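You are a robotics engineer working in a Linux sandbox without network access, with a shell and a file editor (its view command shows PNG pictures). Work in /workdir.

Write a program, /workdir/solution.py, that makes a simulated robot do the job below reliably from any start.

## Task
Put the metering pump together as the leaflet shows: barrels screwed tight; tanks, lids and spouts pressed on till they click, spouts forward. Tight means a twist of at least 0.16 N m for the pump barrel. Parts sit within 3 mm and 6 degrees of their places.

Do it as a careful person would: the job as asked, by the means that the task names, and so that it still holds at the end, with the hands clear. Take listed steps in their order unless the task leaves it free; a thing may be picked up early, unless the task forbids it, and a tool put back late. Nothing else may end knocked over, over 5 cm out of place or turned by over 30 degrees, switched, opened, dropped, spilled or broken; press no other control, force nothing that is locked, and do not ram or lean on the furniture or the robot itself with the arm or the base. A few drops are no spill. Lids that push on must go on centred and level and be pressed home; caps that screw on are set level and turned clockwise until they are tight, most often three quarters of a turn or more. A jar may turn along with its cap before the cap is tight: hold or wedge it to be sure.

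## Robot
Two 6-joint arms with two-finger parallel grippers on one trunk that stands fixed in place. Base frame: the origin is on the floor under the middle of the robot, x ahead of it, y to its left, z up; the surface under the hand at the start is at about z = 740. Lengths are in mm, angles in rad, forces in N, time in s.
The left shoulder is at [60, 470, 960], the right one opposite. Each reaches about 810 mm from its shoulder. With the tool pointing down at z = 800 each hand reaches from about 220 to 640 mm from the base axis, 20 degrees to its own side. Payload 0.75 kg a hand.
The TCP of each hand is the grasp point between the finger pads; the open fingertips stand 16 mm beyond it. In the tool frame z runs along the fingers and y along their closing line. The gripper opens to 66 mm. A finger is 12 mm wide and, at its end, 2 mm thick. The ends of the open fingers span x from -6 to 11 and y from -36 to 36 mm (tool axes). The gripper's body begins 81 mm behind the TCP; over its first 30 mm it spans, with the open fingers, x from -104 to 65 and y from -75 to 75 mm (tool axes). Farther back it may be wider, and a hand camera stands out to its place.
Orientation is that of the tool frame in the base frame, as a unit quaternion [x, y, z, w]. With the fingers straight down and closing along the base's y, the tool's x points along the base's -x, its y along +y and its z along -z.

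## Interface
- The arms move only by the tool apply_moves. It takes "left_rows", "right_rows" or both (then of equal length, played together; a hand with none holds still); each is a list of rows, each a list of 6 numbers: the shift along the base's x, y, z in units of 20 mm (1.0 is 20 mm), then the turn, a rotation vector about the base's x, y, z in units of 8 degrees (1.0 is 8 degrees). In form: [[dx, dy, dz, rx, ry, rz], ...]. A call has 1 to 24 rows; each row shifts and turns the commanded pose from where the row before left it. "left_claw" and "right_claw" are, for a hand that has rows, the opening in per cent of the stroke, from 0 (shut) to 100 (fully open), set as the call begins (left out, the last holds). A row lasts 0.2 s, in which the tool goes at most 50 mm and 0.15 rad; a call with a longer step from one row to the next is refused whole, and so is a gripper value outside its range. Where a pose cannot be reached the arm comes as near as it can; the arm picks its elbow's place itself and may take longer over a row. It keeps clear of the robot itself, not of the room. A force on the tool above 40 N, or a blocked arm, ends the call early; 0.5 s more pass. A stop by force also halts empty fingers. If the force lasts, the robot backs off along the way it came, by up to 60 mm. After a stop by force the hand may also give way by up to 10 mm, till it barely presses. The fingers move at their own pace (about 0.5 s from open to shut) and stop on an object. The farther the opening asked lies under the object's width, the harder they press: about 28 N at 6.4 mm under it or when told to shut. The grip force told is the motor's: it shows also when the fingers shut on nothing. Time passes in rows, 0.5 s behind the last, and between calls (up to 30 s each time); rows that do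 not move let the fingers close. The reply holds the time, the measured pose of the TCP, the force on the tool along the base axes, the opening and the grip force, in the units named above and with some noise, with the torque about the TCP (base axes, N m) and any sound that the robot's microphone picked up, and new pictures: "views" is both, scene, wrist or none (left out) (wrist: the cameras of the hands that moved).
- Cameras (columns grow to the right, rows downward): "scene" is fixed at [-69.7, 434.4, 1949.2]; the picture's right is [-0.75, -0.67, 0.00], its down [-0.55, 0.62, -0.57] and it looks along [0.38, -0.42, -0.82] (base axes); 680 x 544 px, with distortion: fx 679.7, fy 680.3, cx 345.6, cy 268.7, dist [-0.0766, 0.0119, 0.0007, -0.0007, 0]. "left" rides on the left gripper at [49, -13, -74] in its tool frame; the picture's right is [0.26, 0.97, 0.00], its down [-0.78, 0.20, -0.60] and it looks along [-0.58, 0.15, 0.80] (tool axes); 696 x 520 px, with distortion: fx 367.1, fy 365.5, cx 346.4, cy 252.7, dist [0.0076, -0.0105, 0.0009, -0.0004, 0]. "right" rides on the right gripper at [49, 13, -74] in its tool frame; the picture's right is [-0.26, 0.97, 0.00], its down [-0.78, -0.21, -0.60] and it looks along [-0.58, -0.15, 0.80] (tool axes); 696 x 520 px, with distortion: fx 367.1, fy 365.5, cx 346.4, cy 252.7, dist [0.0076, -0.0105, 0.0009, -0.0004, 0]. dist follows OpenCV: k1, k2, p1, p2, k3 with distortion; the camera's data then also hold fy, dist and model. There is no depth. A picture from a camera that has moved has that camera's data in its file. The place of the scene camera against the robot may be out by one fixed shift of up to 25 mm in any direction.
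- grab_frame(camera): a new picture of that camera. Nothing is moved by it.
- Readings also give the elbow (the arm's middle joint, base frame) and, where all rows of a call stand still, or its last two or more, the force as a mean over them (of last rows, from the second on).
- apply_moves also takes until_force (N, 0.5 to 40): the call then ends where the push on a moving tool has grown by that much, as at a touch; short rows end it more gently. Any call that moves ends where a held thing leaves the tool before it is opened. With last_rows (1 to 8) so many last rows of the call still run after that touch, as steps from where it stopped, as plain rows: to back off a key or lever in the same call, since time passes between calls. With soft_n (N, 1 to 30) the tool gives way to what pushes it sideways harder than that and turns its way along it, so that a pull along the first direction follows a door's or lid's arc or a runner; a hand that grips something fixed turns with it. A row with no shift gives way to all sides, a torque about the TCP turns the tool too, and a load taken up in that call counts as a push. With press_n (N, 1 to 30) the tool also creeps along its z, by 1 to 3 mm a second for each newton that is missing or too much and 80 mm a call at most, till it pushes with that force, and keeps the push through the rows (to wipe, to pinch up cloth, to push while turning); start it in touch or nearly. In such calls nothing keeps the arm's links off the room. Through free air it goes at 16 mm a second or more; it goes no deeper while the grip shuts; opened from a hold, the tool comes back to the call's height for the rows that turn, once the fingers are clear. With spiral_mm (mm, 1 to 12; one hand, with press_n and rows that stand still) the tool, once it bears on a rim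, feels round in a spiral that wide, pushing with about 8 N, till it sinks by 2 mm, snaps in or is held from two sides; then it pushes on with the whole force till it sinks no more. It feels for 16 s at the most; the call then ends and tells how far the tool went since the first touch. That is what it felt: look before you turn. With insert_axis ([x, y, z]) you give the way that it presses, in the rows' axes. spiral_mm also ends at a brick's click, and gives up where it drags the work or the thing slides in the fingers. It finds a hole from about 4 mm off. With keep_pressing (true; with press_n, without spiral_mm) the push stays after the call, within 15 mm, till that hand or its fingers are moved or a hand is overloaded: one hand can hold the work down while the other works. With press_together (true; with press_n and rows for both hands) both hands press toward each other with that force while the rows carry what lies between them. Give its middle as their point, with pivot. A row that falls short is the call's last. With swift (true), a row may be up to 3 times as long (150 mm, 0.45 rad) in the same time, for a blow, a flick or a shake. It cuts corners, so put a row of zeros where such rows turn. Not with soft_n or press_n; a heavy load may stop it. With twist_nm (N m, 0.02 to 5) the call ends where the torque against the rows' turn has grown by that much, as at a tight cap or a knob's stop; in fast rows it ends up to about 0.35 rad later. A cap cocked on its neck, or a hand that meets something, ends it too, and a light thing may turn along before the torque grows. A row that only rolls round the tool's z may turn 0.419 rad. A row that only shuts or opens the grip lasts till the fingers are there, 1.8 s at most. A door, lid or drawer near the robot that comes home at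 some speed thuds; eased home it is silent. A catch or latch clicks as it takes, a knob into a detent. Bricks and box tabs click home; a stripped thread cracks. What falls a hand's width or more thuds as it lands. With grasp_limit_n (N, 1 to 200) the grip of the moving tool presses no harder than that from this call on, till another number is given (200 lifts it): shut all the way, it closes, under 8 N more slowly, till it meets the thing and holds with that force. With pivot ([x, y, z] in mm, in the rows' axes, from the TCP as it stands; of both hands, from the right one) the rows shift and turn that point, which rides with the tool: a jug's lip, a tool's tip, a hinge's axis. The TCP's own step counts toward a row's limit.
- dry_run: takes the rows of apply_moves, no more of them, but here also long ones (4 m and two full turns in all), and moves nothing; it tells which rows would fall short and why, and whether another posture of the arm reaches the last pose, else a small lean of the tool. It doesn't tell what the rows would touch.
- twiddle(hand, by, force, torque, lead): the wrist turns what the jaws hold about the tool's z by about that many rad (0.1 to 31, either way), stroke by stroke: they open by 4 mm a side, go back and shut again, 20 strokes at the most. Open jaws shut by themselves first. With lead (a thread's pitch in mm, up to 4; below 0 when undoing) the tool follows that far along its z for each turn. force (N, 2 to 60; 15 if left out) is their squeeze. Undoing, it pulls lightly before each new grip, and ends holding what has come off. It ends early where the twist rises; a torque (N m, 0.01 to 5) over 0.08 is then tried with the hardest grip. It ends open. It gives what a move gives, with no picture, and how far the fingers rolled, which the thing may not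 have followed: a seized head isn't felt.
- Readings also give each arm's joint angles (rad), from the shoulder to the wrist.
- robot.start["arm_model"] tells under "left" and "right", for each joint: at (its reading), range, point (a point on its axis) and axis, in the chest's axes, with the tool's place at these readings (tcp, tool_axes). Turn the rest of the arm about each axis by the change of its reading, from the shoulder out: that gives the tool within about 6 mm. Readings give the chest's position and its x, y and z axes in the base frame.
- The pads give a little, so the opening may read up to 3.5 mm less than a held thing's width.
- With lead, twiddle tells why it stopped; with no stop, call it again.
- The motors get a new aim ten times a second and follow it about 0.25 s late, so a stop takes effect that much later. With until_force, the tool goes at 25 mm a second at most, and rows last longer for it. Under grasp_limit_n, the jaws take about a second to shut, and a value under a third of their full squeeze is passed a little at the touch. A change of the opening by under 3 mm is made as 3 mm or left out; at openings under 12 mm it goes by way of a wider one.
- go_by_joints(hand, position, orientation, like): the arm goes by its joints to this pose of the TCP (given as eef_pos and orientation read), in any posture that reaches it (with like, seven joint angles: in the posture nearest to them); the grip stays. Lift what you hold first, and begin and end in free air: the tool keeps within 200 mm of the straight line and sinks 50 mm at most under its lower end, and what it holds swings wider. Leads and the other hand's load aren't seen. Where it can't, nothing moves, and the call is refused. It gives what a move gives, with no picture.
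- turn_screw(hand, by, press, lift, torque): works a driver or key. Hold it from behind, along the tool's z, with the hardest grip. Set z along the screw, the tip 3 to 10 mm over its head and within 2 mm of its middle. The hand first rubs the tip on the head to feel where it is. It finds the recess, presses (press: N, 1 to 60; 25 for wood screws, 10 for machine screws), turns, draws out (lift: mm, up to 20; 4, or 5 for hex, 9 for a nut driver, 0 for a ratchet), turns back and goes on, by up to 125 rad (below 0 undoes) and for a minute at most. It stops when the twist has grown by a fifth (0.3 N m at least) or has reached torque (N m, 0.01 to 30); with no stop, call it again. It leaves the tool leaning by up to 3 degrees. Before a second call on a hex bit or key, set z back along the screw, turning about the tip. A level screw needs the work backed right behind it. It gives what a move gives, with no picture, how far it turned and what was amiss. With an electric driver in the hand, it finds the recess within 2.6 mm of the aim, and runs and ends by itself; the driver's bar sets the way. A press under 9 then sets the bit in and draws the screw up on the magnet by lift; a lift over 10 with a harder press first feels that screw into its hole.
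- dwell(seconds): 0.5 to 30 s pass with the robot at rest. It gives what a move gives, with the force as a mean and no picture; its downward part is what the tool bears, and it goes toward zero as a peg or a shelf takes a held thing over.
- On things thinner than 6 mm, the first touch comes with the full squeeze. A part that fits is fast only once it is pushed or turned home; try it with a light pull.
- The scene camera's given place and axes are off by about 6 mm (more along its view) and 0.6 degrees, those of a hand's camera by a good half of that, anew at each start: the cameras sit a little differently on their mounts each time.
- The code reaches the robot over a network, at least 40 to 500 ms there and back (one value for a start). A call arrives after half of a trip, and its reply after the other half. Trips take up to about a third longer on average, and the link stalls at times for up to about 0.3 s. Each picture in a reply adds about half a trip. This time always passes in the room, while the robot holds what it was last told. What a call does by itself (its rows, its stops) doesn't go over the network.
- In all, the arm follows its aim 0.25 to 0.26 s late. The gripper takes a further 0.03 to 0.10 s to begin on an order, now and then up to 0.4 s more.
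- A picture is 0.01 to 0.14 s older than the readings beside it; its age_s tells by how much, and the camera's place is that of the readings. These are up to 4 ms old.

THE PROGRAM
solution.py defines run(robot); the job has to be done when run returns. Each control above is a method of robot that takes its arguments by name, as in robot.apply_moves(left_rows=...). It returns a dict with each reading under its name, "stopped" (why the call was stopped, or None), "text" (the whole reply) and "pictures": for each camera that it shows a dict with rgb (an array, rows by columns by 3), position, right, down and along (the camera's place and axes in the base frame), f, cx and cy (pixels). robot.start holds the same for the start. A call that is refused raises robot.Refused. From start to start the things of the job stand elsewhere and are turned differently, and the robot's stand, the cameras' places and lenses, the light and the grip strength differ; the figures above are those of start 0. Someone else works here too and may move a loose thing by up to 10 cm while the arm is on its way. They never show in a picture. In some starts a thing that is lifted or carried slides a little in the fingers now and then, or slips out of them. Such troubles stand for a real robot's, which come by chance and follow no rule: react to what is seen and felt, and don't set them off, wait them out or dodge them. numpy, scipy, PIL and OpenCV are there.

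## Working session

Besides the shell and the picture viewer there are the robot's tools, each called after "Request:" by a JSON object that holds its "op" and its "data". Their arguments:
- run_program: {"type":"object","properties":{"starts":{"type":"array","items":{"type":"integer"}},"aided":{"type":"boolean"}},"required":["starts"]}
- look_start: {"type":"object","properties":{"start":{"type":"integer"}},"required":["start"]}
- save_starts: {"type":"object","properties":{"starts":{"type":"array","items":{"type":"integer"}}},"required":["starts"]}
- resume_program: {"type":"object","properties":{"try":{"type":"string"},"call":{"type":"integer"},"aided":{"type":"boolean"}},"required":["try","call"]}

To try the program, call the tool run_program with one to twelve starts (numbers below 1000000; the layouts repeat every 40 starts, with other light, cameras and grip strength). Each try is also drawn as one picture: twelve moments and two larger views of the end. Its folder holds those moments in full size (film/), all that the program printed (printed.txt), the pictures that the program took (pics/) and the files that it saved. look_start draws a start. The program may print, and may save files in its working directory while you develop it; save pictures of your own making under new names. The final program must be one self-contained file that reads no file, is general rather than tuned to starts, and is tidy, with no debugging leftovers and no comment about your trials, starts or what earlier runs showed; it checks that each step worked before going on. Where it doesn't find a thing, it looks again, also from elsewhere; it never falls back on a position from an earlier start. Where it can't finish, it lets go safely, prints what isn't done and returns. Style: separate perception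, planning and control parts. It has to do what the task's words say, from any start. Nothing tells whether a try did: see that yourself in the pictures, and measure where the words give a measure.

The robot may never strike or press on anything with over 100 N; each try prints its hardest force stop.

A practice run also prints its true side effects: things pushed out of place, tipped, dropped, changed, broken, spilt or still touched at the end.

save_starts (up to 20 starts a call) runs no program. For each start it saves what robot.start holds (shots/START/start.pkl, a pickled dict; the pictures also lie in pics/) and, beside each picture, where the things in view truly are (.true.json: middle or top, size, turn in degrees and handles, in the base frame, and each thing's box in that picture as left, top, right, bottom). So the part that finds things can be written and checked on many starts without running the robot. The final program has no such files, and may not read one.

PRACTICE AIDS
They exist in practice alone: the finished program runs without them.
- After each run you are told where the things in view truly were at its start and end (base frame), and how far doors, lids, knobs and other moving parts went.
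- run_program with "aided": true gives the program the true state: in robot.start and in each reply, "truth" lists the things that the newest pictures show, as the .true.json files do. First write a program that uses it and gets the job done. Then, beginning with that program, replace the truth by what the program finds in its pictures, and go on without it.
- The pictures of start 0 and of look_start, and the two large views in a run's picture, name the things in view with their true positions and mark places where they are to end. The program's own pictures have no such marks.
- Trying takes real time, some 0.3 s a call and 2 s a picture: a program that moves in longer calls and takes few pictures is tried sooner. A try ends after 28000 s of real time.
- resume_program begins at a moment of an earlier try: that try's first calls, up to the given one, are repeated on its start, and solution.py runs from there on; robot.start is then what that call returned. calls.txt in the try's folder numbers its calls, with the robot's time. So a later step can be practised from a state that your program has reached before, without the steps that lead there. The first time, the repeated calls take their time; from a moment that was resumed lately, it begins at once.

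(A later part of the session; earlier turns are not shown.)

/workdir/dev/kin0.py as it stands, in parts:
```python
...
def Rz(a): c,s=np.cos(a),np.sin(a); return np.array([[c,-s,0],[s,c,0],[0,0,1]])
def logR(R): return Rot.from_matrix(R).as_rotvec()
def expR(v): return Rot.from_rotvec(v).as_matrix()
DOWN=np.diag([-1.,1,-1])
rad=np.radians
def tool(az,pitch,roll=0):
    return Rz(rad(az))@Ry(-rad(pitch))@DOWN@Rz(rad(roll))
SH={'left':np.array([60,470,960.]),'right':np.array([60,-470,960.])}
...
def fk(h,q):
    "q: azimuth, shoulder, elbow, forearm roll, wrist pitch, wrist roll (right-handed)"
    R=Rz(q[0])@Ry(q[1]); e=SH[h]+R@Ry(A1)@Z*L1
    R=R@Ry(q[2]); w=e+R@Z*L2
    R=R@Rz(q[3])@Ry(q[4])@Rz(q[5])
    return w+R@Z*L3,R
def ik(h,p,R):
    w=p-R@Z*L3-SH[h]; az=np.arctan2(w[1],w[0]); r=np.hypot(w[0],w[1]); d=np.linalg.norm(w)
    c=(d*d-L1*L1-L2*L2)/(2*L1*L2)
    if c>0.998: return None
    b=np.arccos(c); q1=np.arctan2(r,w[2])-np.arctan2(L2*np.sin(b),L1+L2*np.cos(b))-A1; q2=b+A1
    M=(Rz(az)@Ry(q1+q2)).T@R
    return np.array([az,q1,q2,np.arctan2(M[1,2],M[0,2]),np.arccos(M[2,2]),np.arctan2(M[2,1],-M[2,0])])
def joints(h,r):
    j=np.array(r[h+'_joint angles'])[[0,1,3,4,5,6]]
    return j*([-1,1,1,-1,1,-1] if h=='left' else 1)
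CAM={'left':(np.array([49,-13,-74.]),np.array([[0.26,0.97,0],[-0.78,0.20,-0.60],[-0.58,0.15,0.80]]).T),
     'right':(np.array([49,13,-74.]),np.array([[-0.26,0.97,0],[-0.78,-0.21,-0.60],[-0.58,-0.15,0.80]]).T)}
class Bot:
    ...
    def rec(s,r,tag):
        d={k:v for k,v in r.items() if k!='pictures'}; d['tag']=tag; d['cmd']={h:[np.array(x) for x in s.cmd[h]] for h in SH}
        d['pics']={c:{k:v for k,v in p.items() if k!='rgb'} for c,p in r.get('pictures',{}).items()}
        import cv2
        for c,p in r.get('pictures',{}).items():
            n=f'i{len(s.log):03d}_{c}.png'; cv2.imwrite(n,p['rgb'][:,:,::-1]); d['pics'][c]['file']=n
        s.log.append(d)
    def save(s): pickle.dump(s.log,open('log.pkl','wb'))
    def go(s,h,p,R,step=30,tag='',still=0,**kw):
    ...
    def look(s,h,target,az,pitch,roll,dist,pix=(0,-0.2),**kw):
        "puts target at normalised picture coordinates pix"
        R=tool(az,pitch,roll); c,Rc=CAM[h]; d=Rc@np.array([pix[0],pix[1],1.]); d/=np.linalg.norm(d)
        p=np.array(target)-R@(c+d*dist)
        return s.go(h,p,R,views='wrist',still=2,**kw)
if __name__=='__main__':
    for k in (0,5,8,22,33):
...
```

Request:
{"op": "run_program", "data": {"starts": [5], "aided": true}}

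```text
start 5: the program ran to its end; ended at 53 s after 22 calls; force stops 0; side effects: none; picture: runs/005_start5/film.png
truly, at the start (base frame, mm): strainer middle [395.0, -67.0, 767.0], turned -76.0 degrees; piston middle [320.0, -50.0, 795.0], turned 90.0 degrees; strainer middle [457.0, -234.0, 767.0], turned -53.0 degrees; piston middle [320.0, -110.0, 795.0], turned 90.0 degrees; yoke middle [452.0, 451.0, 770.0], turned -19.0 degrees; resin tank middle [559.0, 363.0, 797.0], turned -156.0 degrees; tank lid middle [563.0, 480.0, 759.0], turned -4.0 degrees; pump barrel middle [416.0, 327.0, 779.0], turned 138.0 degrees; spout middle [346.0, 531.0, 785.0], turned -113.0 degrees; hardener tank middle [399.0, -179.0, 797.0], turned -55.0 degrees; tank lid middle [542.0, -205.0, 759.0], turned -85.0 degrees; pump barrel middle [382.0, -105.0, 779.0], turned -4.0 degrees; spout middle [341.0, 380.0, 785.0], turned -40.0 degrees; pump base middle [385.0, 150.0, 770.0], turned -90.0 degrees; green carrying board middle [420.0, 150.0, 751.0], turned -90.0 degrees; pump leaflet middle [714.0, 63.0, 873.0], turned -88.0 degrees
truly, at the end (base frame, mm): strainer middle [395.0, -67.0, 767.0], turned -76.0 degrees; piston middle [320.0, -50.0, 795.0], turned 90.0 degrees; strainer middle [457.0, -234.0, 767.0], turned -53.0 degrees; piston middle [313.0, -104.0, 795.0], turned 89.0 degrees; yoke middle [452.0, 451.0, 770.0], turned -19.0 degrees; resin tank middle [513.0, 331.0, 797.0], turned -159.0 degrees; tank lid middle [563.0, 480.0, 759.0], turned -4.0 degrees; pump barrel middle [416.0, 327.0, 779.0], turned 138.0 degrees; spout middle [346.0, 531.0, 785.0], turned -113.0 degrees; hardener tank middle [357.0, -142.0, 789.0], turned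 -75.0 degrees; tank lid middle [542.0, -205.0, 759.0], turned -85.0 degrees; pump barrel middle [382.0, -105.0, 779.0], turned -4.0 degrees; spout middle [341.0, 380.0, 785.0], turned -40.0 degrees; pump base middle [385.0, 150.0, 770.0], turned -90.0 degrees; green carrying board middle [420.0, 150.0, 751.0], turned -90.0 degrees
ight [ 353.52 -102.37  852.36] 10 t 7.5 err [-3.12 -4.93  6.14] [ 0.41  1.34 -0.31] F [-6.1, -7.6, 1.4] None []
GO piston right [283.83 -90.79 880.36] 3 t 9.3 err [-0.23 -1.31 -3.86] [-0.39  1.77  0.09] F [6.8, 9.3, -3.0] None []
GO strainer right [ 406.08 -253.47  852.36] 7 t 11.8 err [-1.08  0.57  4.74] [0.95 1.22 0.23] F [5.1, 3.3, 1.3] None []
GO piston right [ 281.02 -148.11  880.36] 6 t 14.2 err [-2.52 -4.29 -4.26] [-0.69  2.16  0.27] F [-0.1, -1.5, -6.0] None []
GO hardener tank right [ 352.19 -206.94  882.36] 4 t 16.1 err [-4.99 -1.46 -1.36] [0.08 1.94 0.34] F [-1.8, -1.4, -5.6] None []
GO tank lid right [ 490.45 -222.74  844.36] 5 t 18.3 err [-3.85  1.14  6.64] [0.86 0.85 0.38] F [-10.3, -5.5, -0.1] None []
GO pump barrel right [ 339.5  -139.14  864.36] 6 t 20.6 err [-1.5  -1.06 -2.76] [-0.35  1.91  0.08] F [7.9, 8.0, -2.1] None []
unreachable right [342.03 101.2  972.79] base
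unreachable right [381.02 165.39 932.42] base
unreachable right [395.43 178.61 858.89] base
GO base right [354.9  105.37 870.09] 9 t 23.6 err [ 2.1  -0.37  5.81] [0.69 1.16 0.18] F [2.8, 3.2, 1.3] None []
GO  right [ 300. -330. 1020.] 16 t 27.6 err [3.5 5.5 6.1] [0.69 0.11 0.34] F [7.0, 4.4, 1.8] None []
GO yoke left [397.9  444.05 855.33] 8 t 30.2 err [ 0.1  -0.35  6.67] [-0.46 -0.32  0.09] F [0.4, -1.9, 4.0] None []
GO resin tank left [504.49 364.91 882.33] 5 t 32.4 err [-4.39  2.09 -0.53] [-0.4   0.35 -0.03] F [-10.3, 2.7, -0.6] None []
GO tank lid left [509.5  469.37 844.33] 4 t 34.3 err [ 1.3  -0.97  3.97] [-0.53 -0.45 -0.27] F [2.7, -0.7, 3.1] None []
GO pump barrel left [362.6  338.14 864.33] 7 t 36.9 err [-2.1   2.96 -3.43] [-0.26  0.82  0.21] F [9.0, -2.6, -0.8] None []
GO spout left [295.48 510.44 870.33] 7 t 39.4 err [ 0.52 -0.54  1.67] [-0.33 -0.18 -0.2 ] F [7.9, 0.9, -2.1] None []
GO spout left [286.94 387.27 870.33] 5 t 41.5 err [-5.74  2.13  2.97] [-0.63  0.11  0.03] F [-6.8, 3.4, -1.1] None []
GO base left [328.69 182.81 972.72] 8 t 44.3 err [-0.99  3.79  1.08] [-0.27  0.24  0.25] F [-7.4, 8.2, -2.9] None []
GO base left [385.49 133.7  932.36] 3 t 46.1 err [-2.09  1.4   0.04] [-0.49  0.08  0.51] F [-11.7, 12.9, -2.8] None []
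GO base left [403.36 125.64 858.85] 3 t 47.8 err [-2.66  1.96 -0.75] [-0.23  0.27  0.23] F [-16.0, 14.9, -0.6] None []
GO base left [342.39 182.95 870.05] 7 t 50.3 err [-0.99  2.85 -6.75] [0.62 1.1  0.12] F [7.5, -6.6, -2.3] None []
GO  left [ 300.  330. 1020.] 8 t 52.7 err [-2.   0.3 -5.5] [ 0.46  0.92 -0.46] F [-0.4, 0.0, -5.0] None []
```

```bash
cd /workdir; head -5 runs/005_start5/printed.txt; ls runs/005_start5; cat > dev/mont.py <<'E'
import sys,cv2,numpy as np
def mont(files,out,cols=3,rot=True,scale=1.0):
    ims=[]
    for f in files:
        im=cv2.imread(f) if isinstance(f,str) else f
        if rot: im=cv2.rotate(im,cv2.ROTATE_180)
        im=cv2.resize(im,None,fx=scale,fy=scale,interpolation=cv2.INTER_AREA if scale<1 else cv2.INTER_CUBIC)
        if isinstance(f,str): cv2.putText(im,f.split('/')[-1][:-4],(5,18),0,0.55,(0,255,255),1)
        ims.append(im)
    H=max(i.shape[0] for i in ims);W=max(i.shape[1] for i in ims)
    ims=[cv2.copyMakeBorder(i,0,H-i.shape[0],0,W-i.shape[1],0) for i in ims]
    while len(ims)%cols: ims.append(ims[0]*0)
    cv2.imwrite(out,np.vstack([np.hstack(ims[i:i+cols]) for i in range(0,len(ims),cols)]))
if __name__=='__main__':
    mont(sys.argv[3:],'/tmp/m.png',int(sys.argv[1]),True,float(sys.argv[2]))
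E
cd runs/005_start5; python3 ../../dev/mont.py 3 1 i003*png i004*png i007*png i009*png i012*png i013*png  i015*png i016*png i019*png
```

```text
/workdir/runs/005_start5 2 True
GO  left [ 300.  330. 1020.] 4 t 1.6 err [ 3.5 -0.7 -0.2] [0.46 0.46 0.11] F [8.6, -3.8, 2.3] None []
GO  right [ 300. -330. 1020.] 11 t 4.5 err [2.8 3.7 7. ] [0.69 0.23 0.23] F [6.8, 4.8, 0.9] None []
GO strainer right [ 353.52 -102.37  852.36] 10 t 7.5 err [-3.12 -4.93  6.14] [ 0.41  1.34 -0.31] F [-6.1, -7.6, 1.4] None []
GO piston right [283.83 -90.79 880.36] 3 t 9.3 err [-0.23 -1.31 -3.86] [-0.39  1.77  0.09] F [6.8, 9.3, -3.0] None []
calls.txt
film
film.png
i000_left.png
i000_right.png
i000_scene.png
i003_right.png
i004_right.png
i005_right.png
i006_right.png
i007_right.png
i008_right.png
i009_right.png
i010_right.png
i012_left.png
i013_left.png
i014_left.png
i015_left.png
i016_left.png
i017_left.png
i018_left.png
i019_left.png
i020_left.png
i021_left.png
log.pkl
pics
printed.txt
solution.py
```

View /tmp/m.png

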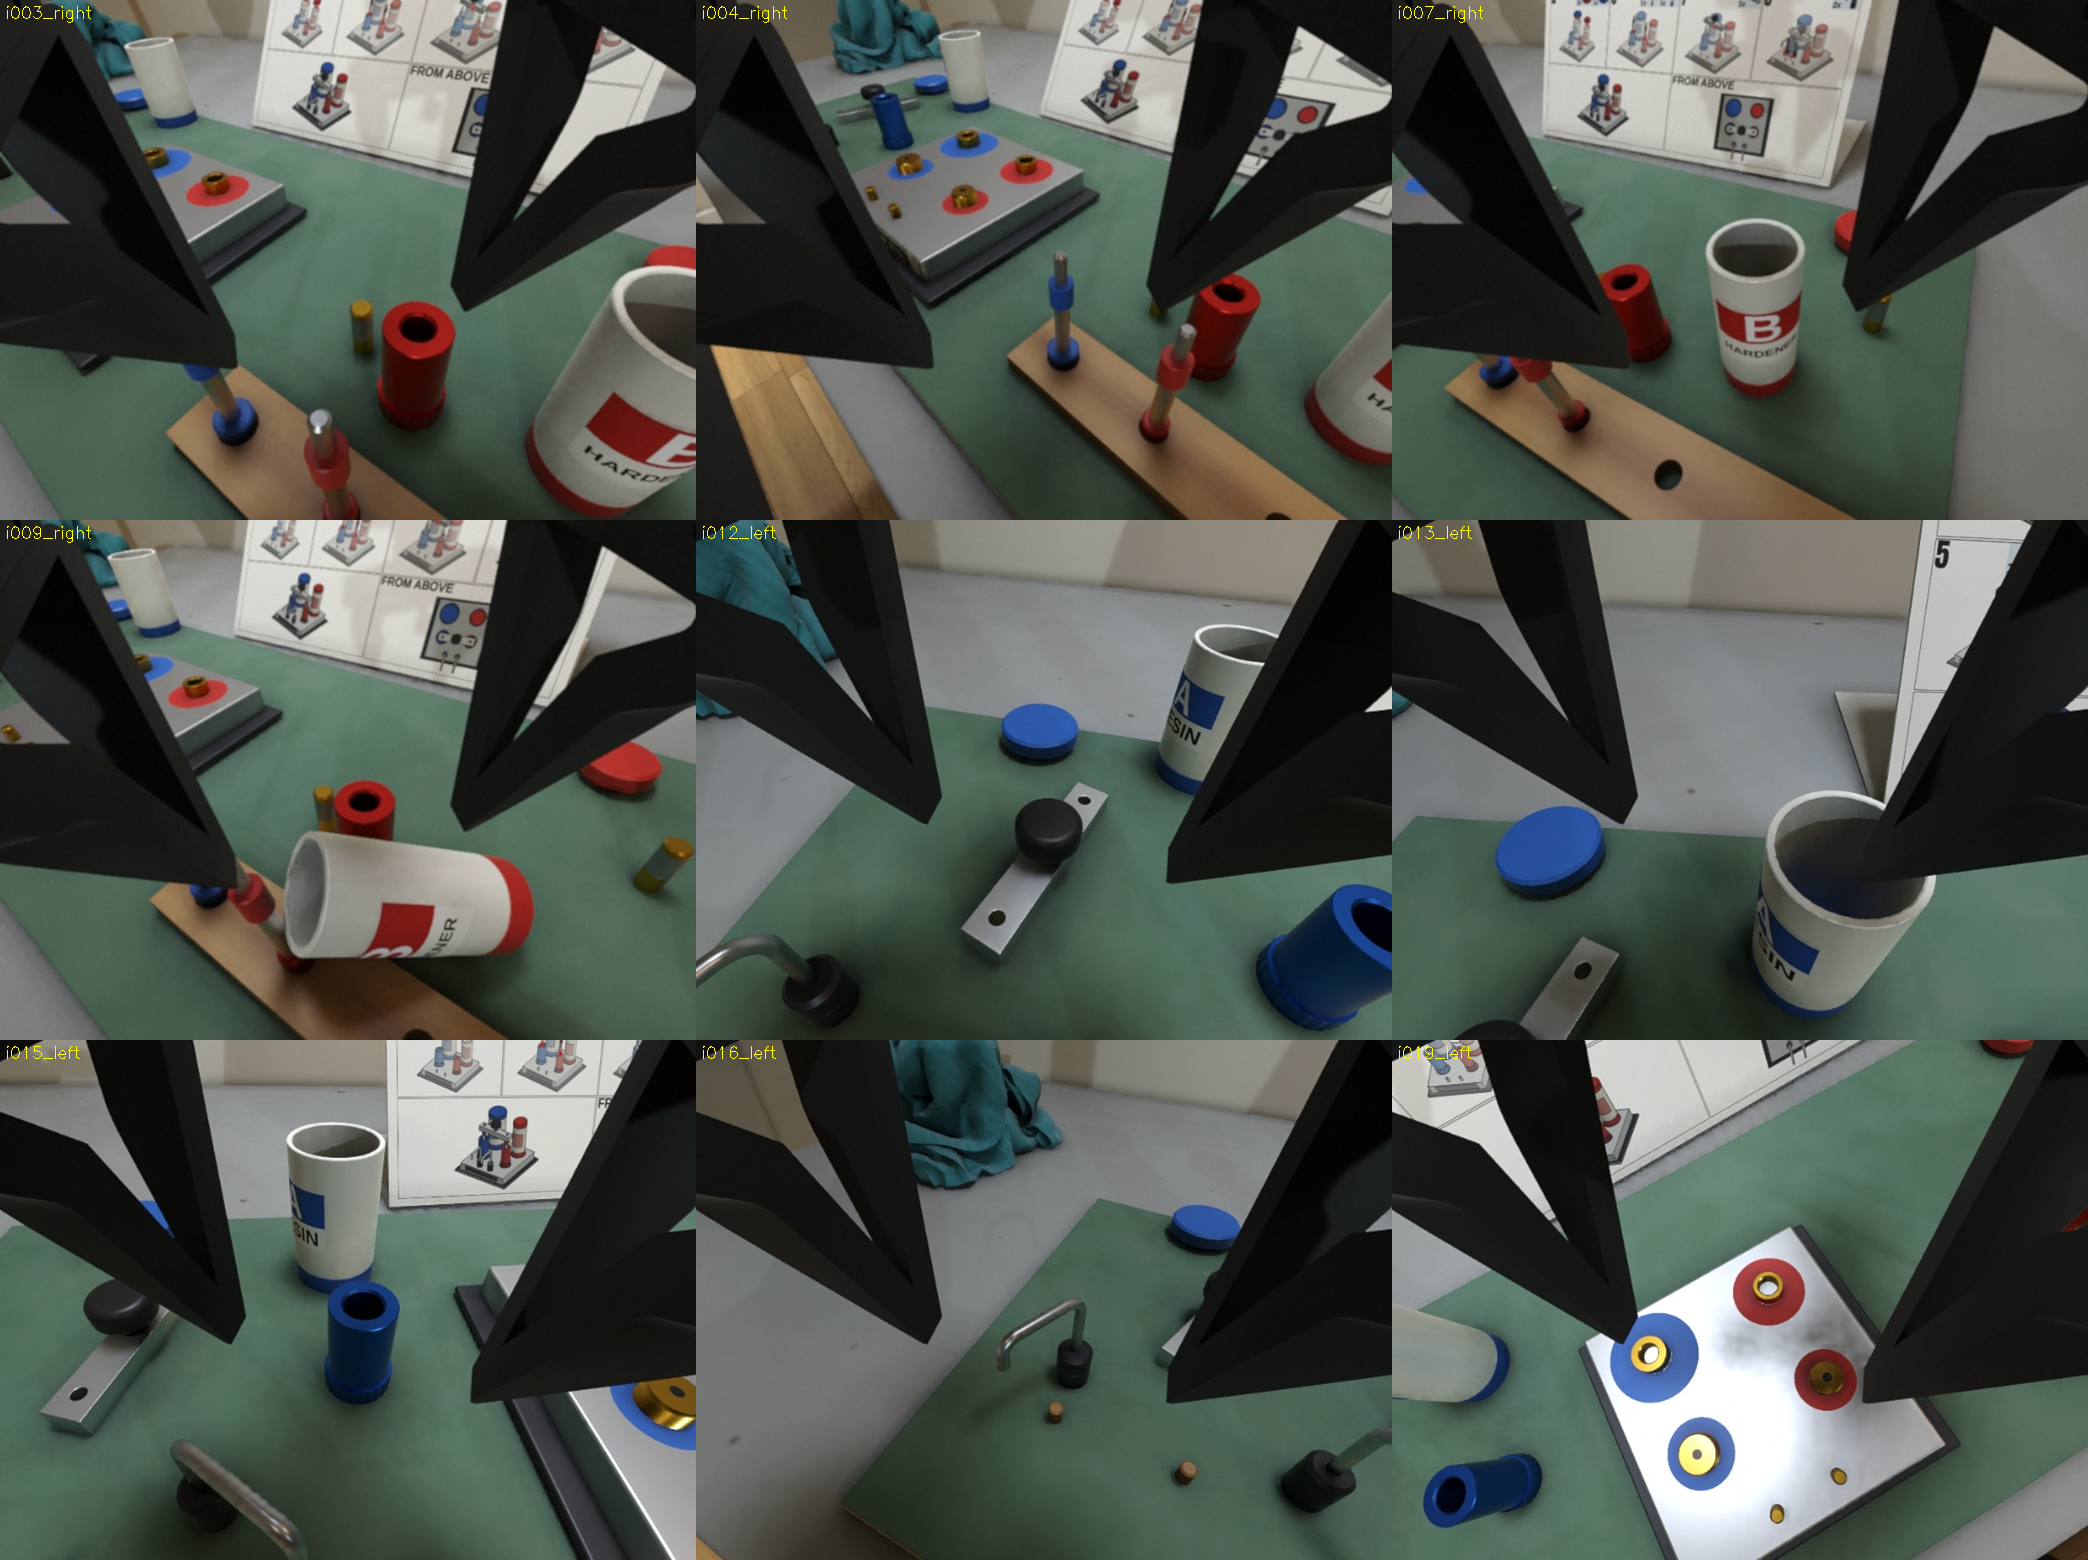

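```bash
cd /workdir/runs/005_start5; python3 ../../dev/mont.py 2 1.4 i020*png i021*png i010*png i018*png
```

```text
(no output)
```

View /tmp/m.png

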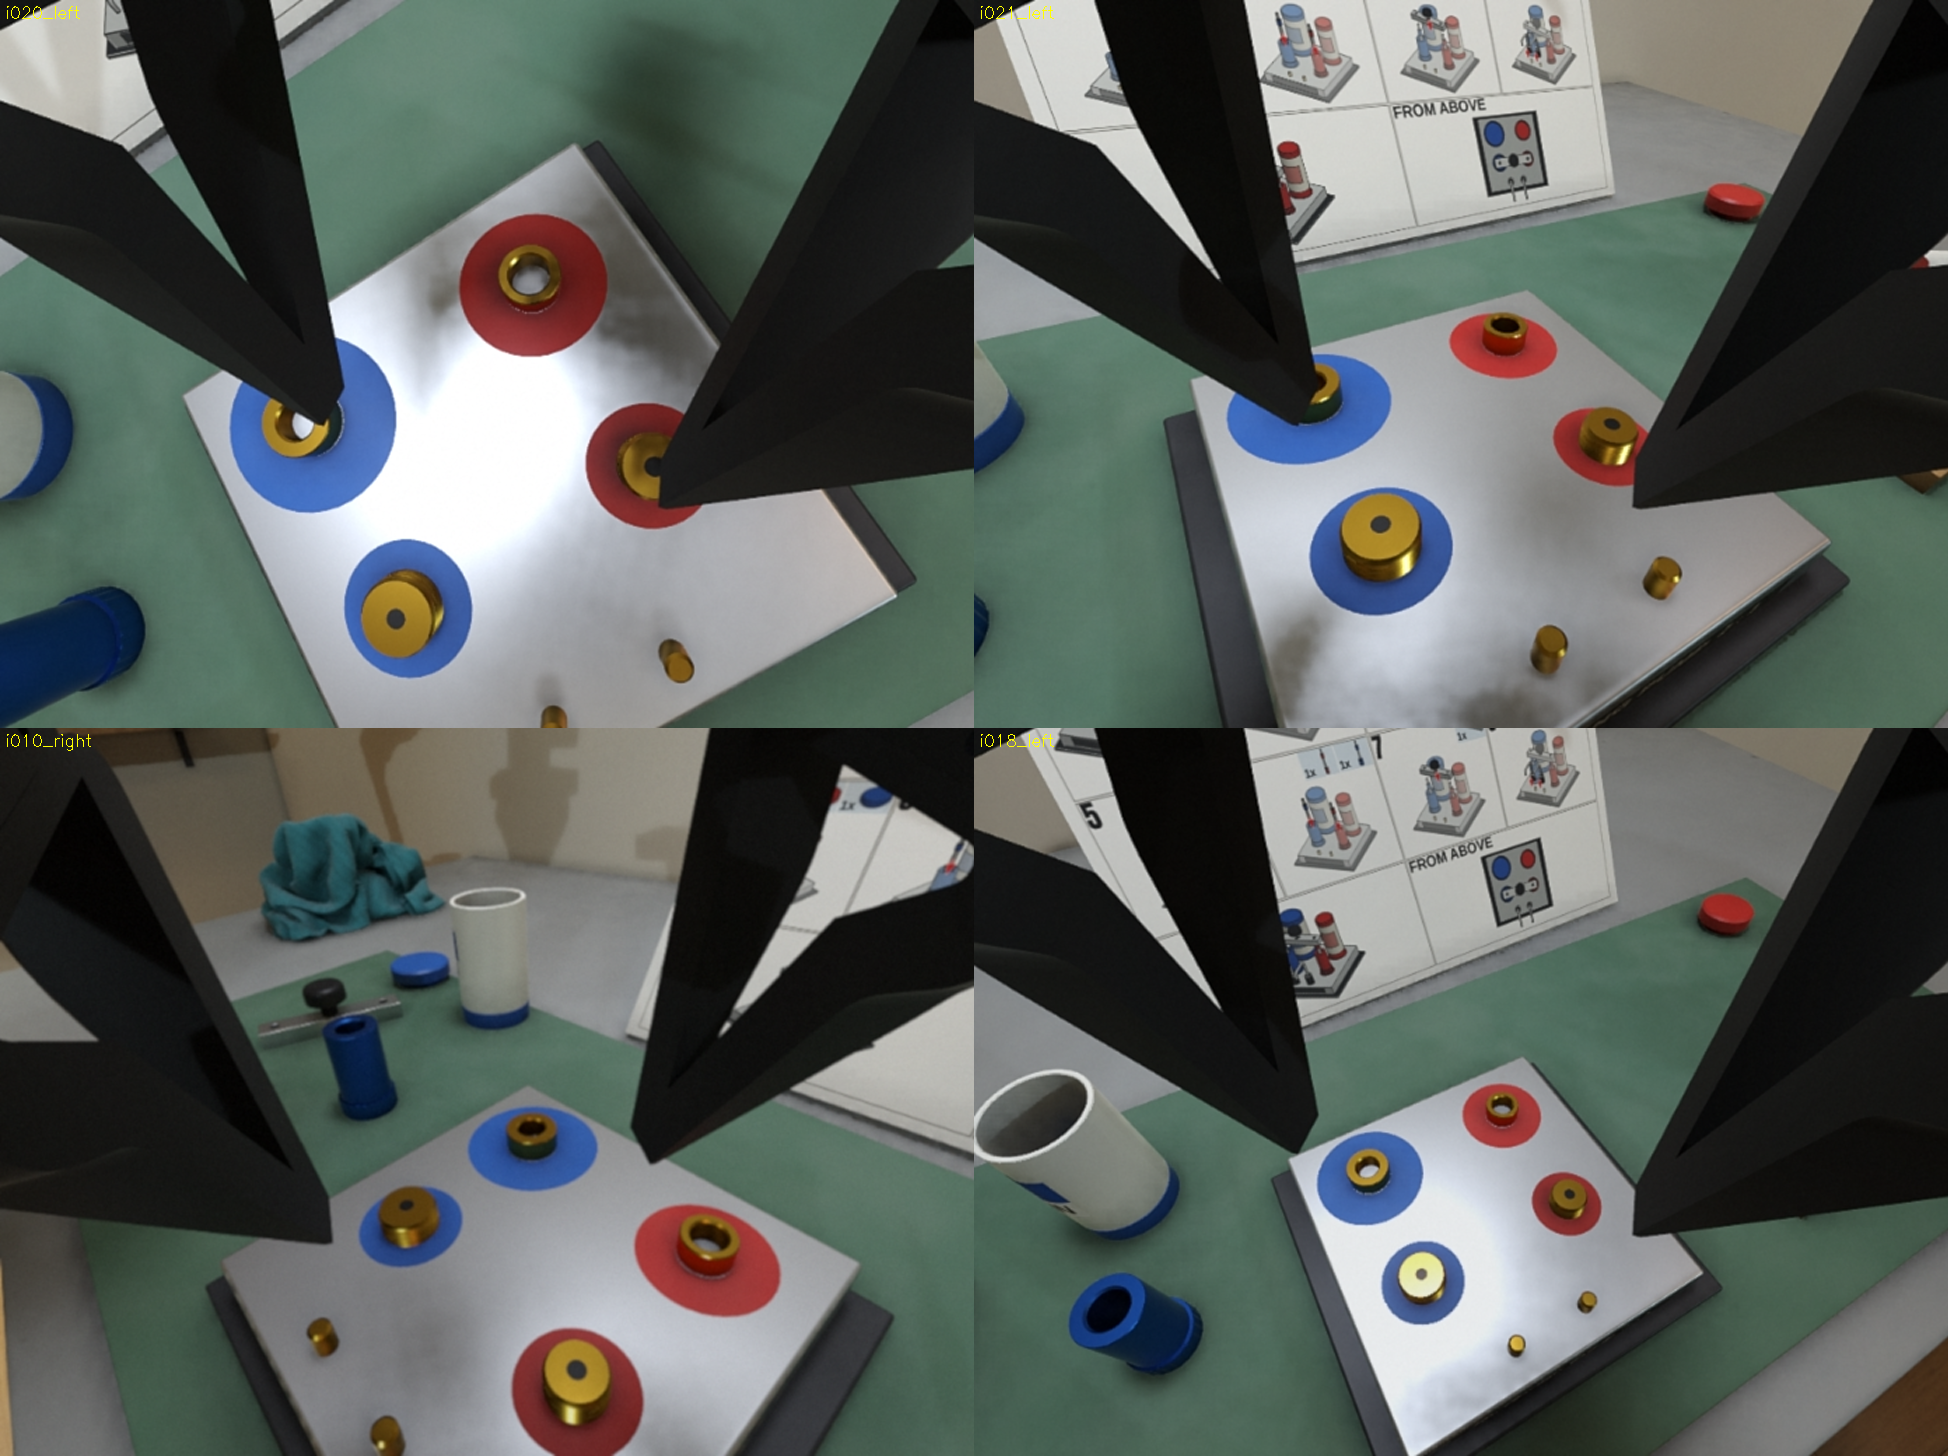

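```bash
cd /workdir; cat > dev/ba0.py <<'E'
import sys; sys.path.insert(0,'dev')
from kin0 import *
from scipy.optimize import least_squares
import cv2
log=pickle.load(open('runs/005_start5/log.pkl','rb'))
obs={20:((0,0),dict(FR=(577,144),FL=(184,398),NR=(897,597),uFR=(598,141),uNR=(916,578),dB=(396,619),dR=(654,466),sR=(529,275),sB=(296,424),nR=(680,668))),
21:((974,0),dict(FR=(1527,291),FL=(1191,379),NR=(1830,541),uFL=(1165,420),uNR=(1849,579),dB=(1380,524),dR=(1612,425),sR=(1505,325),nR=(1666,568),nL=(1550,638))),
10:((0,728),dict(FL=(529,1086),NL=(223,1267),FR=(859,1265),uNL=(206,1289),uFR=(893,1317),dB=(406,1206),dR=(577,1370),sB=(532,1129),sR=(710,1236),nL=(320,1328),nR=(385,1430))),
18:((974,728),dict(FR=(1523,1057),FL=(1288,1158),NR=(1703,1273),NL=(1406,1455),uFL=(1272,1181),uNR=(1721,1287),dB=(1422,1274),dR=(1570,1195),sB=(1367,1168),sR=(1502,1107),nL=(1516,1346),nR=(1589,1303)))}
init=dict(FR=(85,-90,30),FL=(85,90,30),NR=(-85,-90,30),NL=(-85,90,30),uFR=(95,-100,5),uFL=(95,100,5),uNR=(-95,-100,5),uNL=(-95,100,5),dB=(-10,45,41),dR=(-10,-45,41),sB=(50,45,40),sR=(50,-45,40),nL=(-65,18,40),nR=(-65,-18,40))
names=list(init); O=np.array([385,150,750.])
def cam(i):
    p=list(log[i]['pics'].values())[0]; return p,np.array([p['right'],p['down'],p['along']]).T,p['position']
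def res(x):
    P=dict(zip(names,x[:42].reshape(-1,3))); out=[]
    for k,(i,(o,pts)) in enumerate(obs.items()):
        p,R,c=cam(i); d=x[42+6*k:48+6*k]; R=expR(d[3:])@R; c=c+d[:3]
        K=np.array([[p['f'],0,p['cx']],[0,p['fy'],p['cy']],[0,0,1]])
        for n,(u,v) in pts.items():
            uv=cv2.projectPoints(((P[n]+O-c)@R)[None],np.zeros(3),np.zeros(3),K,p['dist'])[0].ravel()
            out+=list(uv-[695.5-(u-o[0]+.5)/1.4,519.5-(v-o[1]+.5)/1.4])
        out+=list(d[:3]/100)+list(d[3:])
    for n in ('uFR','uFL','uNR','uNL'): out+=list((P[n][:2]-init[n][:2])*1)
    out+=[P['FR'][2]-P['FL'][2],P['NR'][2]-P['FL'][2],P['NL'][2]-P['FL'][2],max(P['dB'][2],P['sB'][2])-41]
    return out
s=least_squares(res,np.r_[np.ravel(list(init.values())),np.zeros(24)])
print(np.std(s.fun))
for n,p in zip(names,s.x[:42].reshape(-1,3)): print(n,p)
for d in s.x[42:].reshape(-1,6): print(d[:3],np.degrees(d[3:]))
E
python3 dev/ba0.py
```

```text
0.5930979638687909
FR [ 87.39 -85.11  28.05]
FL [89.09 84.76 28.62]
NR [-85.02 -84.52  29.19]
NL [-83.03  84.68  28.04]
uFR [  94.85 -100.4     4.27]
uFL [ 94.64 100.44   6.05]
uNR [ -94.89 -100.08    6.62]
uNL [-94.6  100.03   7.27]
dB [-17.46  45.75  41.  ]
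dR [-17.75 -45.61  40.25]
sB [53.46 45.73 39.63]
sR [ 53.35 -45.79  39.08]
nL [-67.95  20.92  40.6 ]
nR [-68.37 -20.45  40.39]
[ 1.16 -3.01  4.56] [ 2.3  -0.02  0.22]
[-1.57  1.77  1.81] [0.79 0.34 0.2 ]
[-10.27   2.35   7.13] [ 3.17 -2.69  0.45]
[ 1.36 -0.    6.04] [1.57 0.21 0.77]
```

```bash
cd /workdir; cat > dev/an1.py <<'E'
import sys; sys.path.insert(0,'dev')
from kin0 import *
log=pickle.load(open(sys.argv[1],'rb'))
def jac(h,q):
    p,R=fk(h,q); J=np.zeros((6,6))
    for i in range(6):
        d=q.copy(); d[i]+=1e-5; p2,R2=fk(h,d); J[:3,i]=(p2-p)/1e-5/1000; J[3:,i]=logR(R2@R.T)/1e-5
    return J
for h in SH:
    prev=None
    for r in log:
        qc=ik(h,*r['cmd'][h]); q=joints(h,r)
        if prev is not None and np.abs(qc-prev).max()>1e-6:
            tau=jac(h,q).T@np.r_[r[h+'_wrist_force'],r[h+'_wrist_torque']]
            print(h[0],r['tag'][:6].ljust(6),'dq',''.join('+' if v>0.003 else '-' if v<-0.003 else '0' for v in qc-prev),'q',q,'err mrad',np.round((q-qc)*1000).astype(int),'tau',np.round(tau,2))
        prev=qc
E
python3 dev/an1.py runs/005_start5/log.pkl
```

```text
l        dq --+0+- q [-0.53 -0.24  1.97  0.    1.43 -0.53] err mrad [  3  18 -15   2   8   3] tau [ 0.27 -0.15 -3.04  0.18 -1.92  0.01]
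l yoke   dq ++++-+ q [-0.07  0.06  2.23 -0.01  0.67 -0.02] err mrad [  5 -19  -2 -14  14  14] tau [-0.64 -1.19 -1.04 -0.22 -0.03  0.01]
l resin  dq -+--++ q [-0.23  0.34  1.74 -0.01  0.9  -0.01] err mrad [  7 -11  19 -12  -4  11] tau [0.12 0.9  3.61 0.09 1.91 0.02]
l tank l dq +++0-0 q [-0.    0.39  1.79 -0.01  0.79 -0.01] err mrad [  1  -7  -2 -13   4  15] tau [-0.28 -1.52 -1.69 -0.11 -0.46 -0.03]
l pump b dq --++-- q [-0.4   0.04  2.26 -0.01  0.68 -0.02] err mrad [ 13   5   7 -19   2  23] tau [ 0.38 -0.46 -3.28  0.11 -1.61 -0.01]
l spout  dq +-++-- q [ 0.17 -0.27  2.55 -0.    0.68 -0.04] err mrad [  5  -4  -4 -13   6  18] tau [-0.11 -0.39 -2.76 -0.03 -1.68  0.01]
l spout  dq -+-000 q [-0.35 -0.29  2.56 -0.01  0.69 -0.04] err mrad [  9 -32  16 -18  14  19] tau [0.17 1.02 3.35 0.14 1.63 0.03]
l base   dq -+--++ q [-0.81  0.13  1.69 -0.01  1.32 -0.04] err mrad [  7 -13  13  -7   0   6] tau [0.08 0.76 3.66 0.12 1.99 0.01]
l base   dq ++--++ q [-0.8   0.68  1.01 -0.02  1.8  -0.03] err mrad [  3 -15  25  -9 -15  -4] tau [ 0.27  1.59  4.34  0.15  2.89 -0.01]
l base   dq ++-+++ q [-0.78  1.01  0.69 -0.01  1.97 -0.01] err mrad [  1 -23  47  -8 -24  -1] tau [-0.45  2.27  4.5  -0.2   3.48  0.07]
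l base   dq --++-- q [-0.79  0.2   2.04 -0.    0.67 -0.01] err mrad [  5  15   1 -10   6  12] tau [ 0.3   0.15 -2.93  0.05 -1.63 -0.03]
l        dq +---+- q [-0.53 -0.25  1.99 -0.    1.42 -0.52] err mrad [-3  9 11  0 -1  4] tau [-0.09  1.22  1.41  0.04 -0.09  0.03]
r        dq --+0-- q [ 0.53 -0.25  1.95  0.01  1.44  0.52] err mrad [ -3   9 -32  14  22  -8] tau [ 0.18  0.07 -2.48  0.08 -1.89  0.01]
r strain dq ++---- q [0.89 0.41 1.7  0.03 0.86 0.  ] err mrad [-11 -22  13  31  17 -24] tau [-0.01  0.64  3.32 -0.04  2.17  0.02]
r piston dq +-+0+0 q [ 1.03  0.32  1.78  0.03  0.89 -0.01] err mrad [-11  14 -10  31  17 -31] tau [-0.53  0.22 -3.29 -0.06 -2.32  0.05]
r strain dq --+0-+ q [ 0.55  0.26  1.95  0.03  0.76 -0.01] err mrad [-11  -6 -11  39  29 -39] tau [ 0.07 -0.88 -2.37 -0.02 -0.96 -0.04]
r piston dq +-+0+0 q [ 0.96  0.17  2.    0.03  0.82 -0.01] err mrad [-15  10  -1  36  22 -40] tau [-0.3   2.17  1.87 -0.12  0.17 -0.  ]
r harden dq -+-0+0 q [ 0.73  0.17  1.99  0.03  0.83 -0.  ] err mrad [ -7   2   0  32  24 -32] tau [0.05 2.14 2.18 0.03 0.4  0.02]
r tank l dq -+-0+- q [0.52 0.51 1.57 0.02 0.9  0.  ] err mrad [ -3 -17   1  28  21 -23] tau [0.16 1.09 3.79 0.09 2.08 0.05]
r pump b dq +-+0-+ q [ 0.86  0.33  1.83  0.03  0.84 -0.  ] err mrad [ -9  13 -13  32  27 -30] tau [-0.38 -0.02 -3.31 -0.03 -1.98  0.02]
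r base   dq ++-0+- q [ 1.09  1.14  0.3   0.02  1.44 -0.  ] err mrad [-11  22 -65  27  40 -13] tau [-0.7  -0.92 -0.82 -0.25 -0.6   0.03]
r        dq --+0++ q [ 0.53 -0.24  1.95  0.01  1.44  0.52] err mrad [  3  14 -34  12  17  -4] tau [ 0.03 -0.2  -2.75  0.11 -1.89  0.02]
```

```bash
cd /workdir; python3 dev/mont.py 6 0.48 $(for s in 0 1 2 3 4 6 7 9 10 11 12 13 14 15 16 17 18 19 20 21 23 24 25 26 27 28 29 30 31 32 33 34 35 36 37 38; do if [ $((s%2)) = 0 ]; then echo shots/$s/pics/000_right.png; else echo shots/$s/pics/000_left.png; fi; done)
```

```text
(no output)
```

View /tmp/m.png

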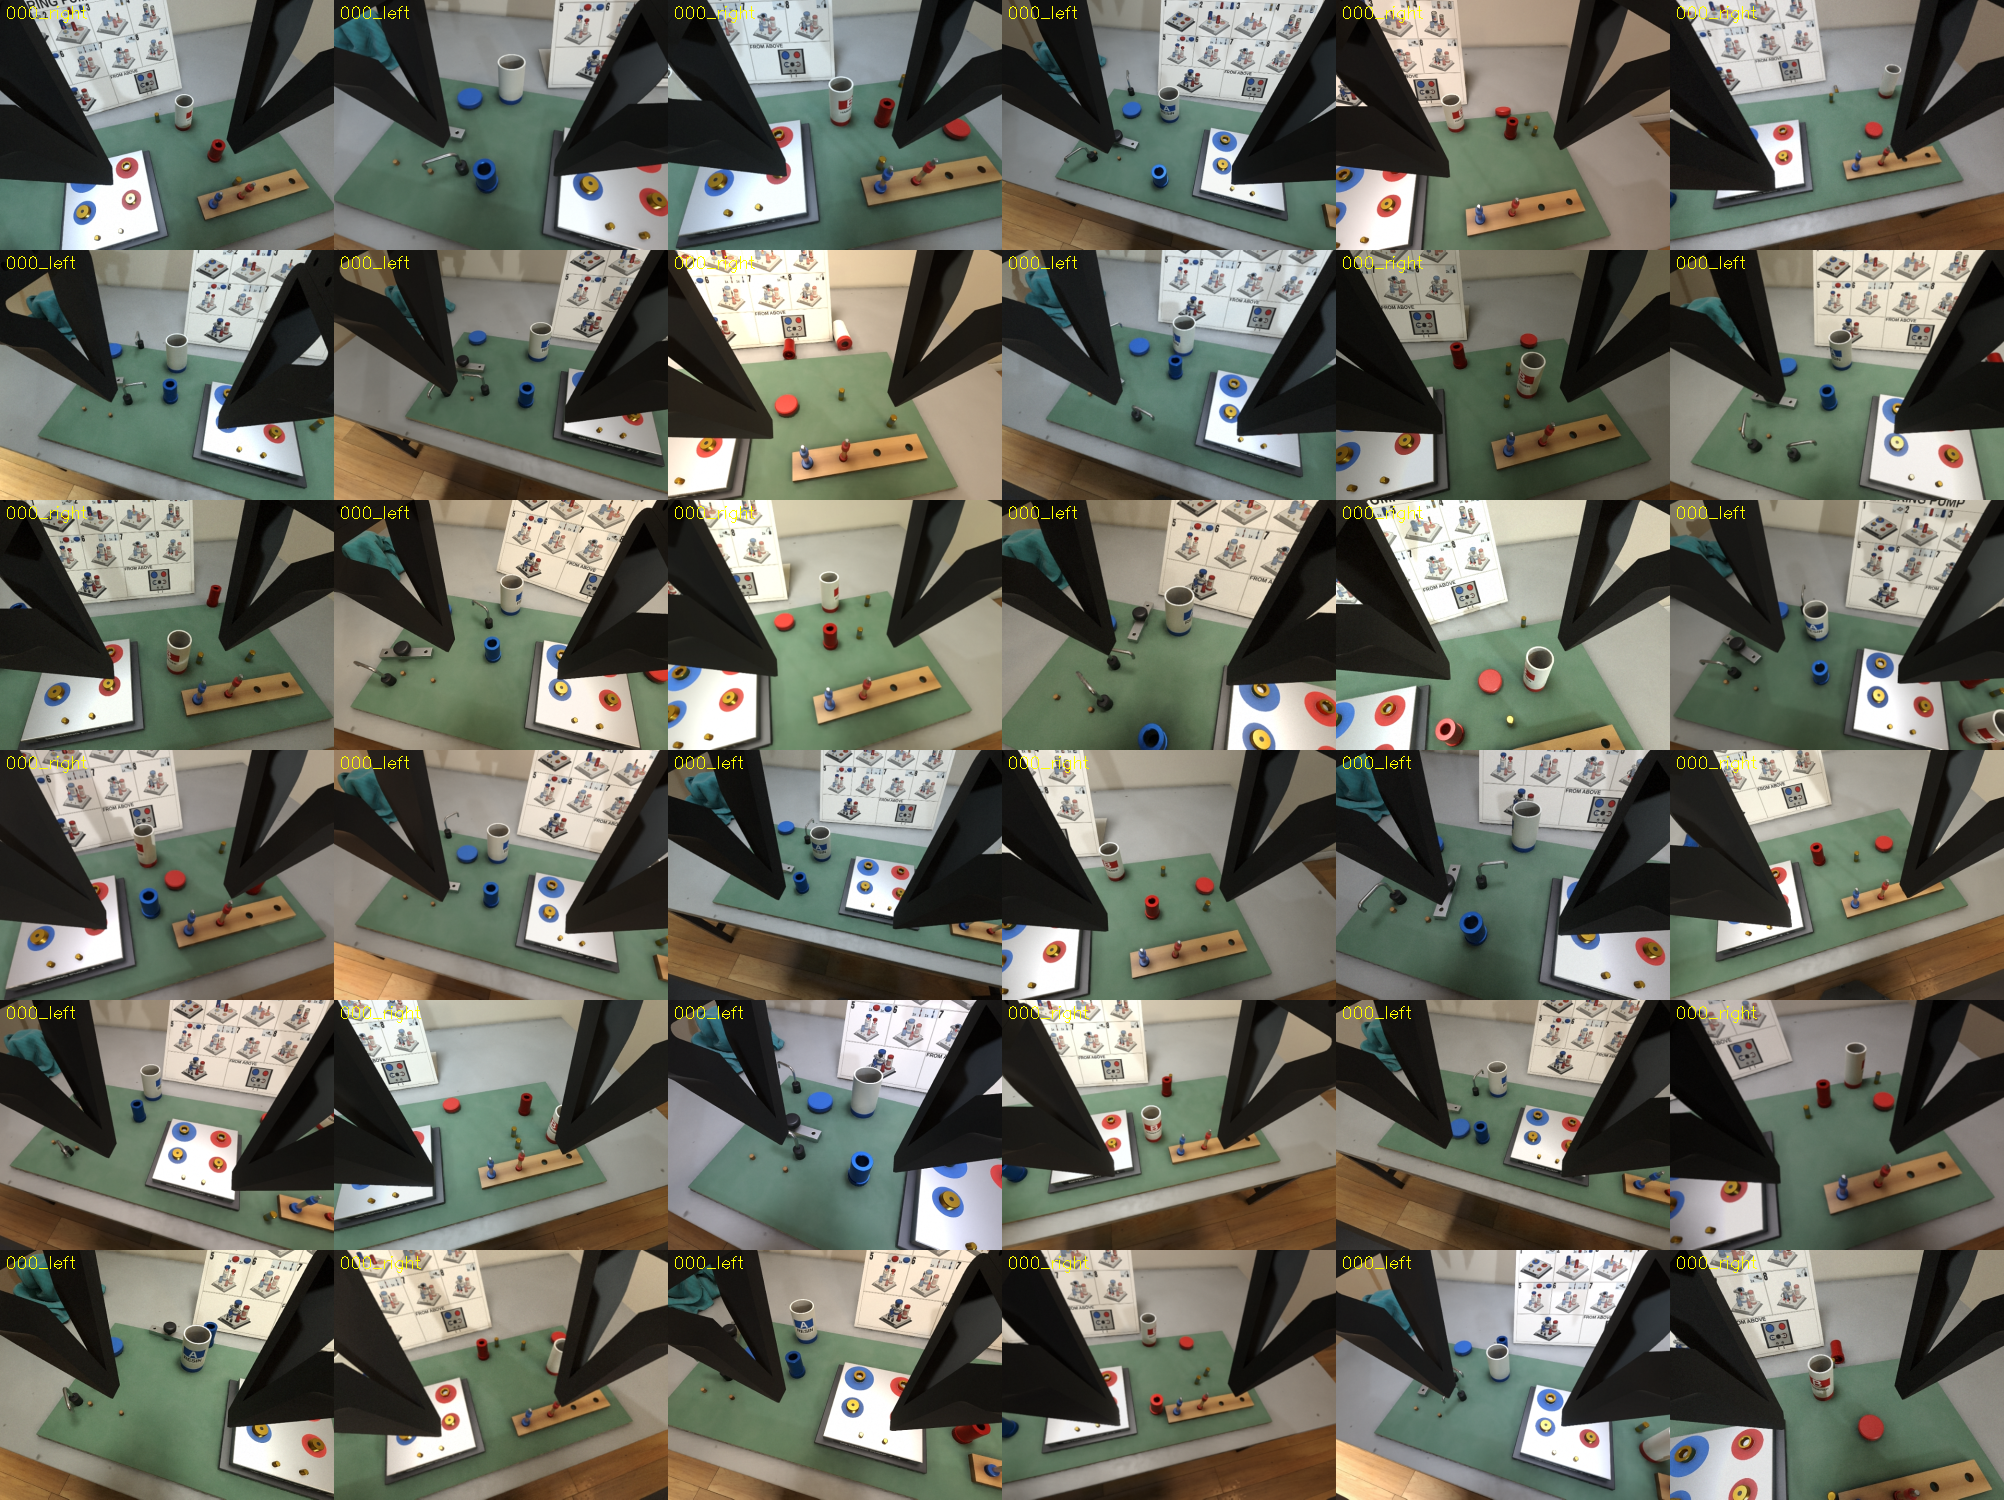

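```bash
cd /workdir; cat > dev/exp3.py <<'E'
import sys; sys.path.insert(0,'/workdir/dev')
from kin0 import *
def run(robot):
    b=Bot(robot); b.rec(robot.start,'start')
    T=robot.start['truth']
    base=np.array([t for t in T if t['name']=='pump base'][0]['centre'])
    def azim(h,p): return np.degrees(np.arctan2(p[1]-SH[h][1],p[0]-60))
    def home(h): b.go(h,[300,330 if h=='left' else -330,1020],DOWN)
    home('left');home('right')
    P=np.array([330,130,980.])
    for roll,claw in((0,100),(-90,100),(-90,0),(-180,100)):
        b.go('left',P,tool(-90,0,0)@Rz(rad(-90-roll)),left_claw=claw,still=4,tag='grip',views='wrist')
        b.look('right',P+[0,0,70],75,50,0,260,pix=(0,-0.3),tag='gripview')
    b.go('left',P,tool(-45,0,0))
    home('left');home('right')
    rng=np.random.default_rng(1)
    for h in SH:
        n=0
        while n<22:
            az=azim(h,base)+rng.uniform(-45,45); pitch=rng.uniform(-5,50); d=rng.uniform(170,330); roll=rng.uniform(-25,25)
            R=tool(az,pitch,roll); c,Rc=CAM[h]; dd=Rc@np.array([rng.uniform(-.2,.2),rng.uniform(-.45,-0.2),1.]); dd/=np.linalg.norm(dd)
            p=base+[0,0,10]-R@(c+dd*d)
            q=ik(h,p,R)
            if q is None or p[2]<(880 if np.abs(p-base)[:2].max()>70 else 850) or q[2]<0.6 or q[4]<0.35 or p[0]<240 or (p+R@c)[2]<880: continue
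            n+=1
            b.go(h,p,R,views='wrist',still=2,tag='base')
            if n%4==0:
                v=rng.normal(size=3); v[2]=abs(v[2]); v*=15/np.linalg.norm(v)
                if b.go(h,p+v,R,tag='wig'): b.go(h,p,R,views='wrist',still=2,tag='base2')
        R=tool(azim(h,base),35); p=base+[0,0,120]
        b.go(h,p,R,still=3,tag='step0')
        for ax in (X,Y,Z):
            for s in (2,2,2,2,2,-2,-2,-2,-2,-2,-2,-2,-2,2,2,2):
                p=p+ax*s; b.go(h,p,R,still=1,tag='step')
        for k in range(3):
            b.r=robot.dwell(seconds=3); b.rec(b.r,'dwell')
        home(h)
    b.save()
    print('\n'*5+'-'*3000)
E
cp dev/exp3.py solution.py
```

```text
(no output)
```

Request:
{"op": "run_program", "data": {"starts": [13], "aided": true}}

```text
start 13: the program ran to its end; ended at 342 s after 183 calls; force stops 0; side effects: none; picture: runs/006_start13/film.png
truly, at the start (base frame, mm): strainer middle [401.0, -189.0, 767.0], turned -15.0 degrees; piston middle [370.0, -200.0, 795.0], turned 90.0 degrees; strainer middle [526.0, -208.0, 767.0], turned 12.0 degrees; piston middle [370.0, -260.0, 795.0], turned 90.0 degrees; yoke middle [470.0, 330.0, 770.0], turned -90.0 degrees; resin tank middle [626.0, 197.0, 797.0], turned -123.0 degrees; tank lid middle [577.0, 345.0, 759.0], turned 157.0 degrees; pump barrel middle [490.0, 195.0, 779.0], turned 117.0 degrees; spout middle [378.0, 324.0, 785.0], turned 116.0 degrees; hardener tank middle [632.0, -357.0, 797.0], turned 91.0 degrees; tank lid middle [579.0, -130.0, 759.0], turned -110.0 degrees; pump barrel middle [688.0, -195.0, 755.0], turned -92.0 degrees; spout middle [369.0, 209.0, 785.0], turned 22.0 degrees; pump base middle [435.0, 0.0, 770.0], turned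 -90.0 degrees; green carrying board middle [470.0, 0.0, 751.0], turned -90.0 degrees
truly, at the end (base frame, mm): strainer middle [401.0, -189.0, 767.0], turned -15.0 degrees; piston middle [370.0, -200.0, 795.0], turned 90.0 degrees; strainer middle [526.0, -208.0, 767.0], turned 12.0 degrees; piston middle [370.0, -260.0, 795.0], turned 90.0 degrees; resin tank middle [626.0, 197.0, 797.0], turned -123.0 degrees; tank lid middle [577.0, 345.0, 759.0], turned 157.0 degrees; pump barrel middle [490.0, 195.0, 779.0], turned 117.0 degrees; hardener tank middle [632.0, -357.0, 797.0], turned 91.0 degrees; tank lid middle [579.0, -130.0, 759.0], turned -110.0 degrees; pump barrel middle [688.0, -195.0, 755.0], turned -92.0 degrees; spout middle [369.0, 209.0, 785.0], turned 22.0 degrees; pump base middle [435.0, 0.0, 770.0], turned -90.0 degrees
--------------------------------------------------------------------------------------------------------------------------------------------------------------------------------------------------------------------------------------------------------------------------------------------------------------------------------------------------------------------------------------------------------------------------------------------------------------------------------------------------------------------------------------------------------------------------------------------------------------------------------------------------------------------------------------------------------------------------------------------------------------------------------------------------------------------------------------------------------------------------------------------------------------------------------------------------------------------------------------------------------------------------------------------------------------------------------------------------------------------------------------------------------------------------------------------------------------------------------------------------------------------------------------------------------------------------------------------------------------------------------------------------------------------------------------------------------------------------------------------------------------------------------------------------------------------------------------------------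-------------------------------------------------------------------------------------------------------------------------------------------------------------------------------------------------------------------------------------------------------------------------------------------------------------------------------------------------------------------------------------------------------------------------------------------------------------------------------------------------------------------------------------------------------------------------------------------------------------------------------------------------------------------------------------------------------------------------------------------------------------------------------------------------------------------------------------------------------------------------------------------------------------------------------------------------------------------------------------------------
```

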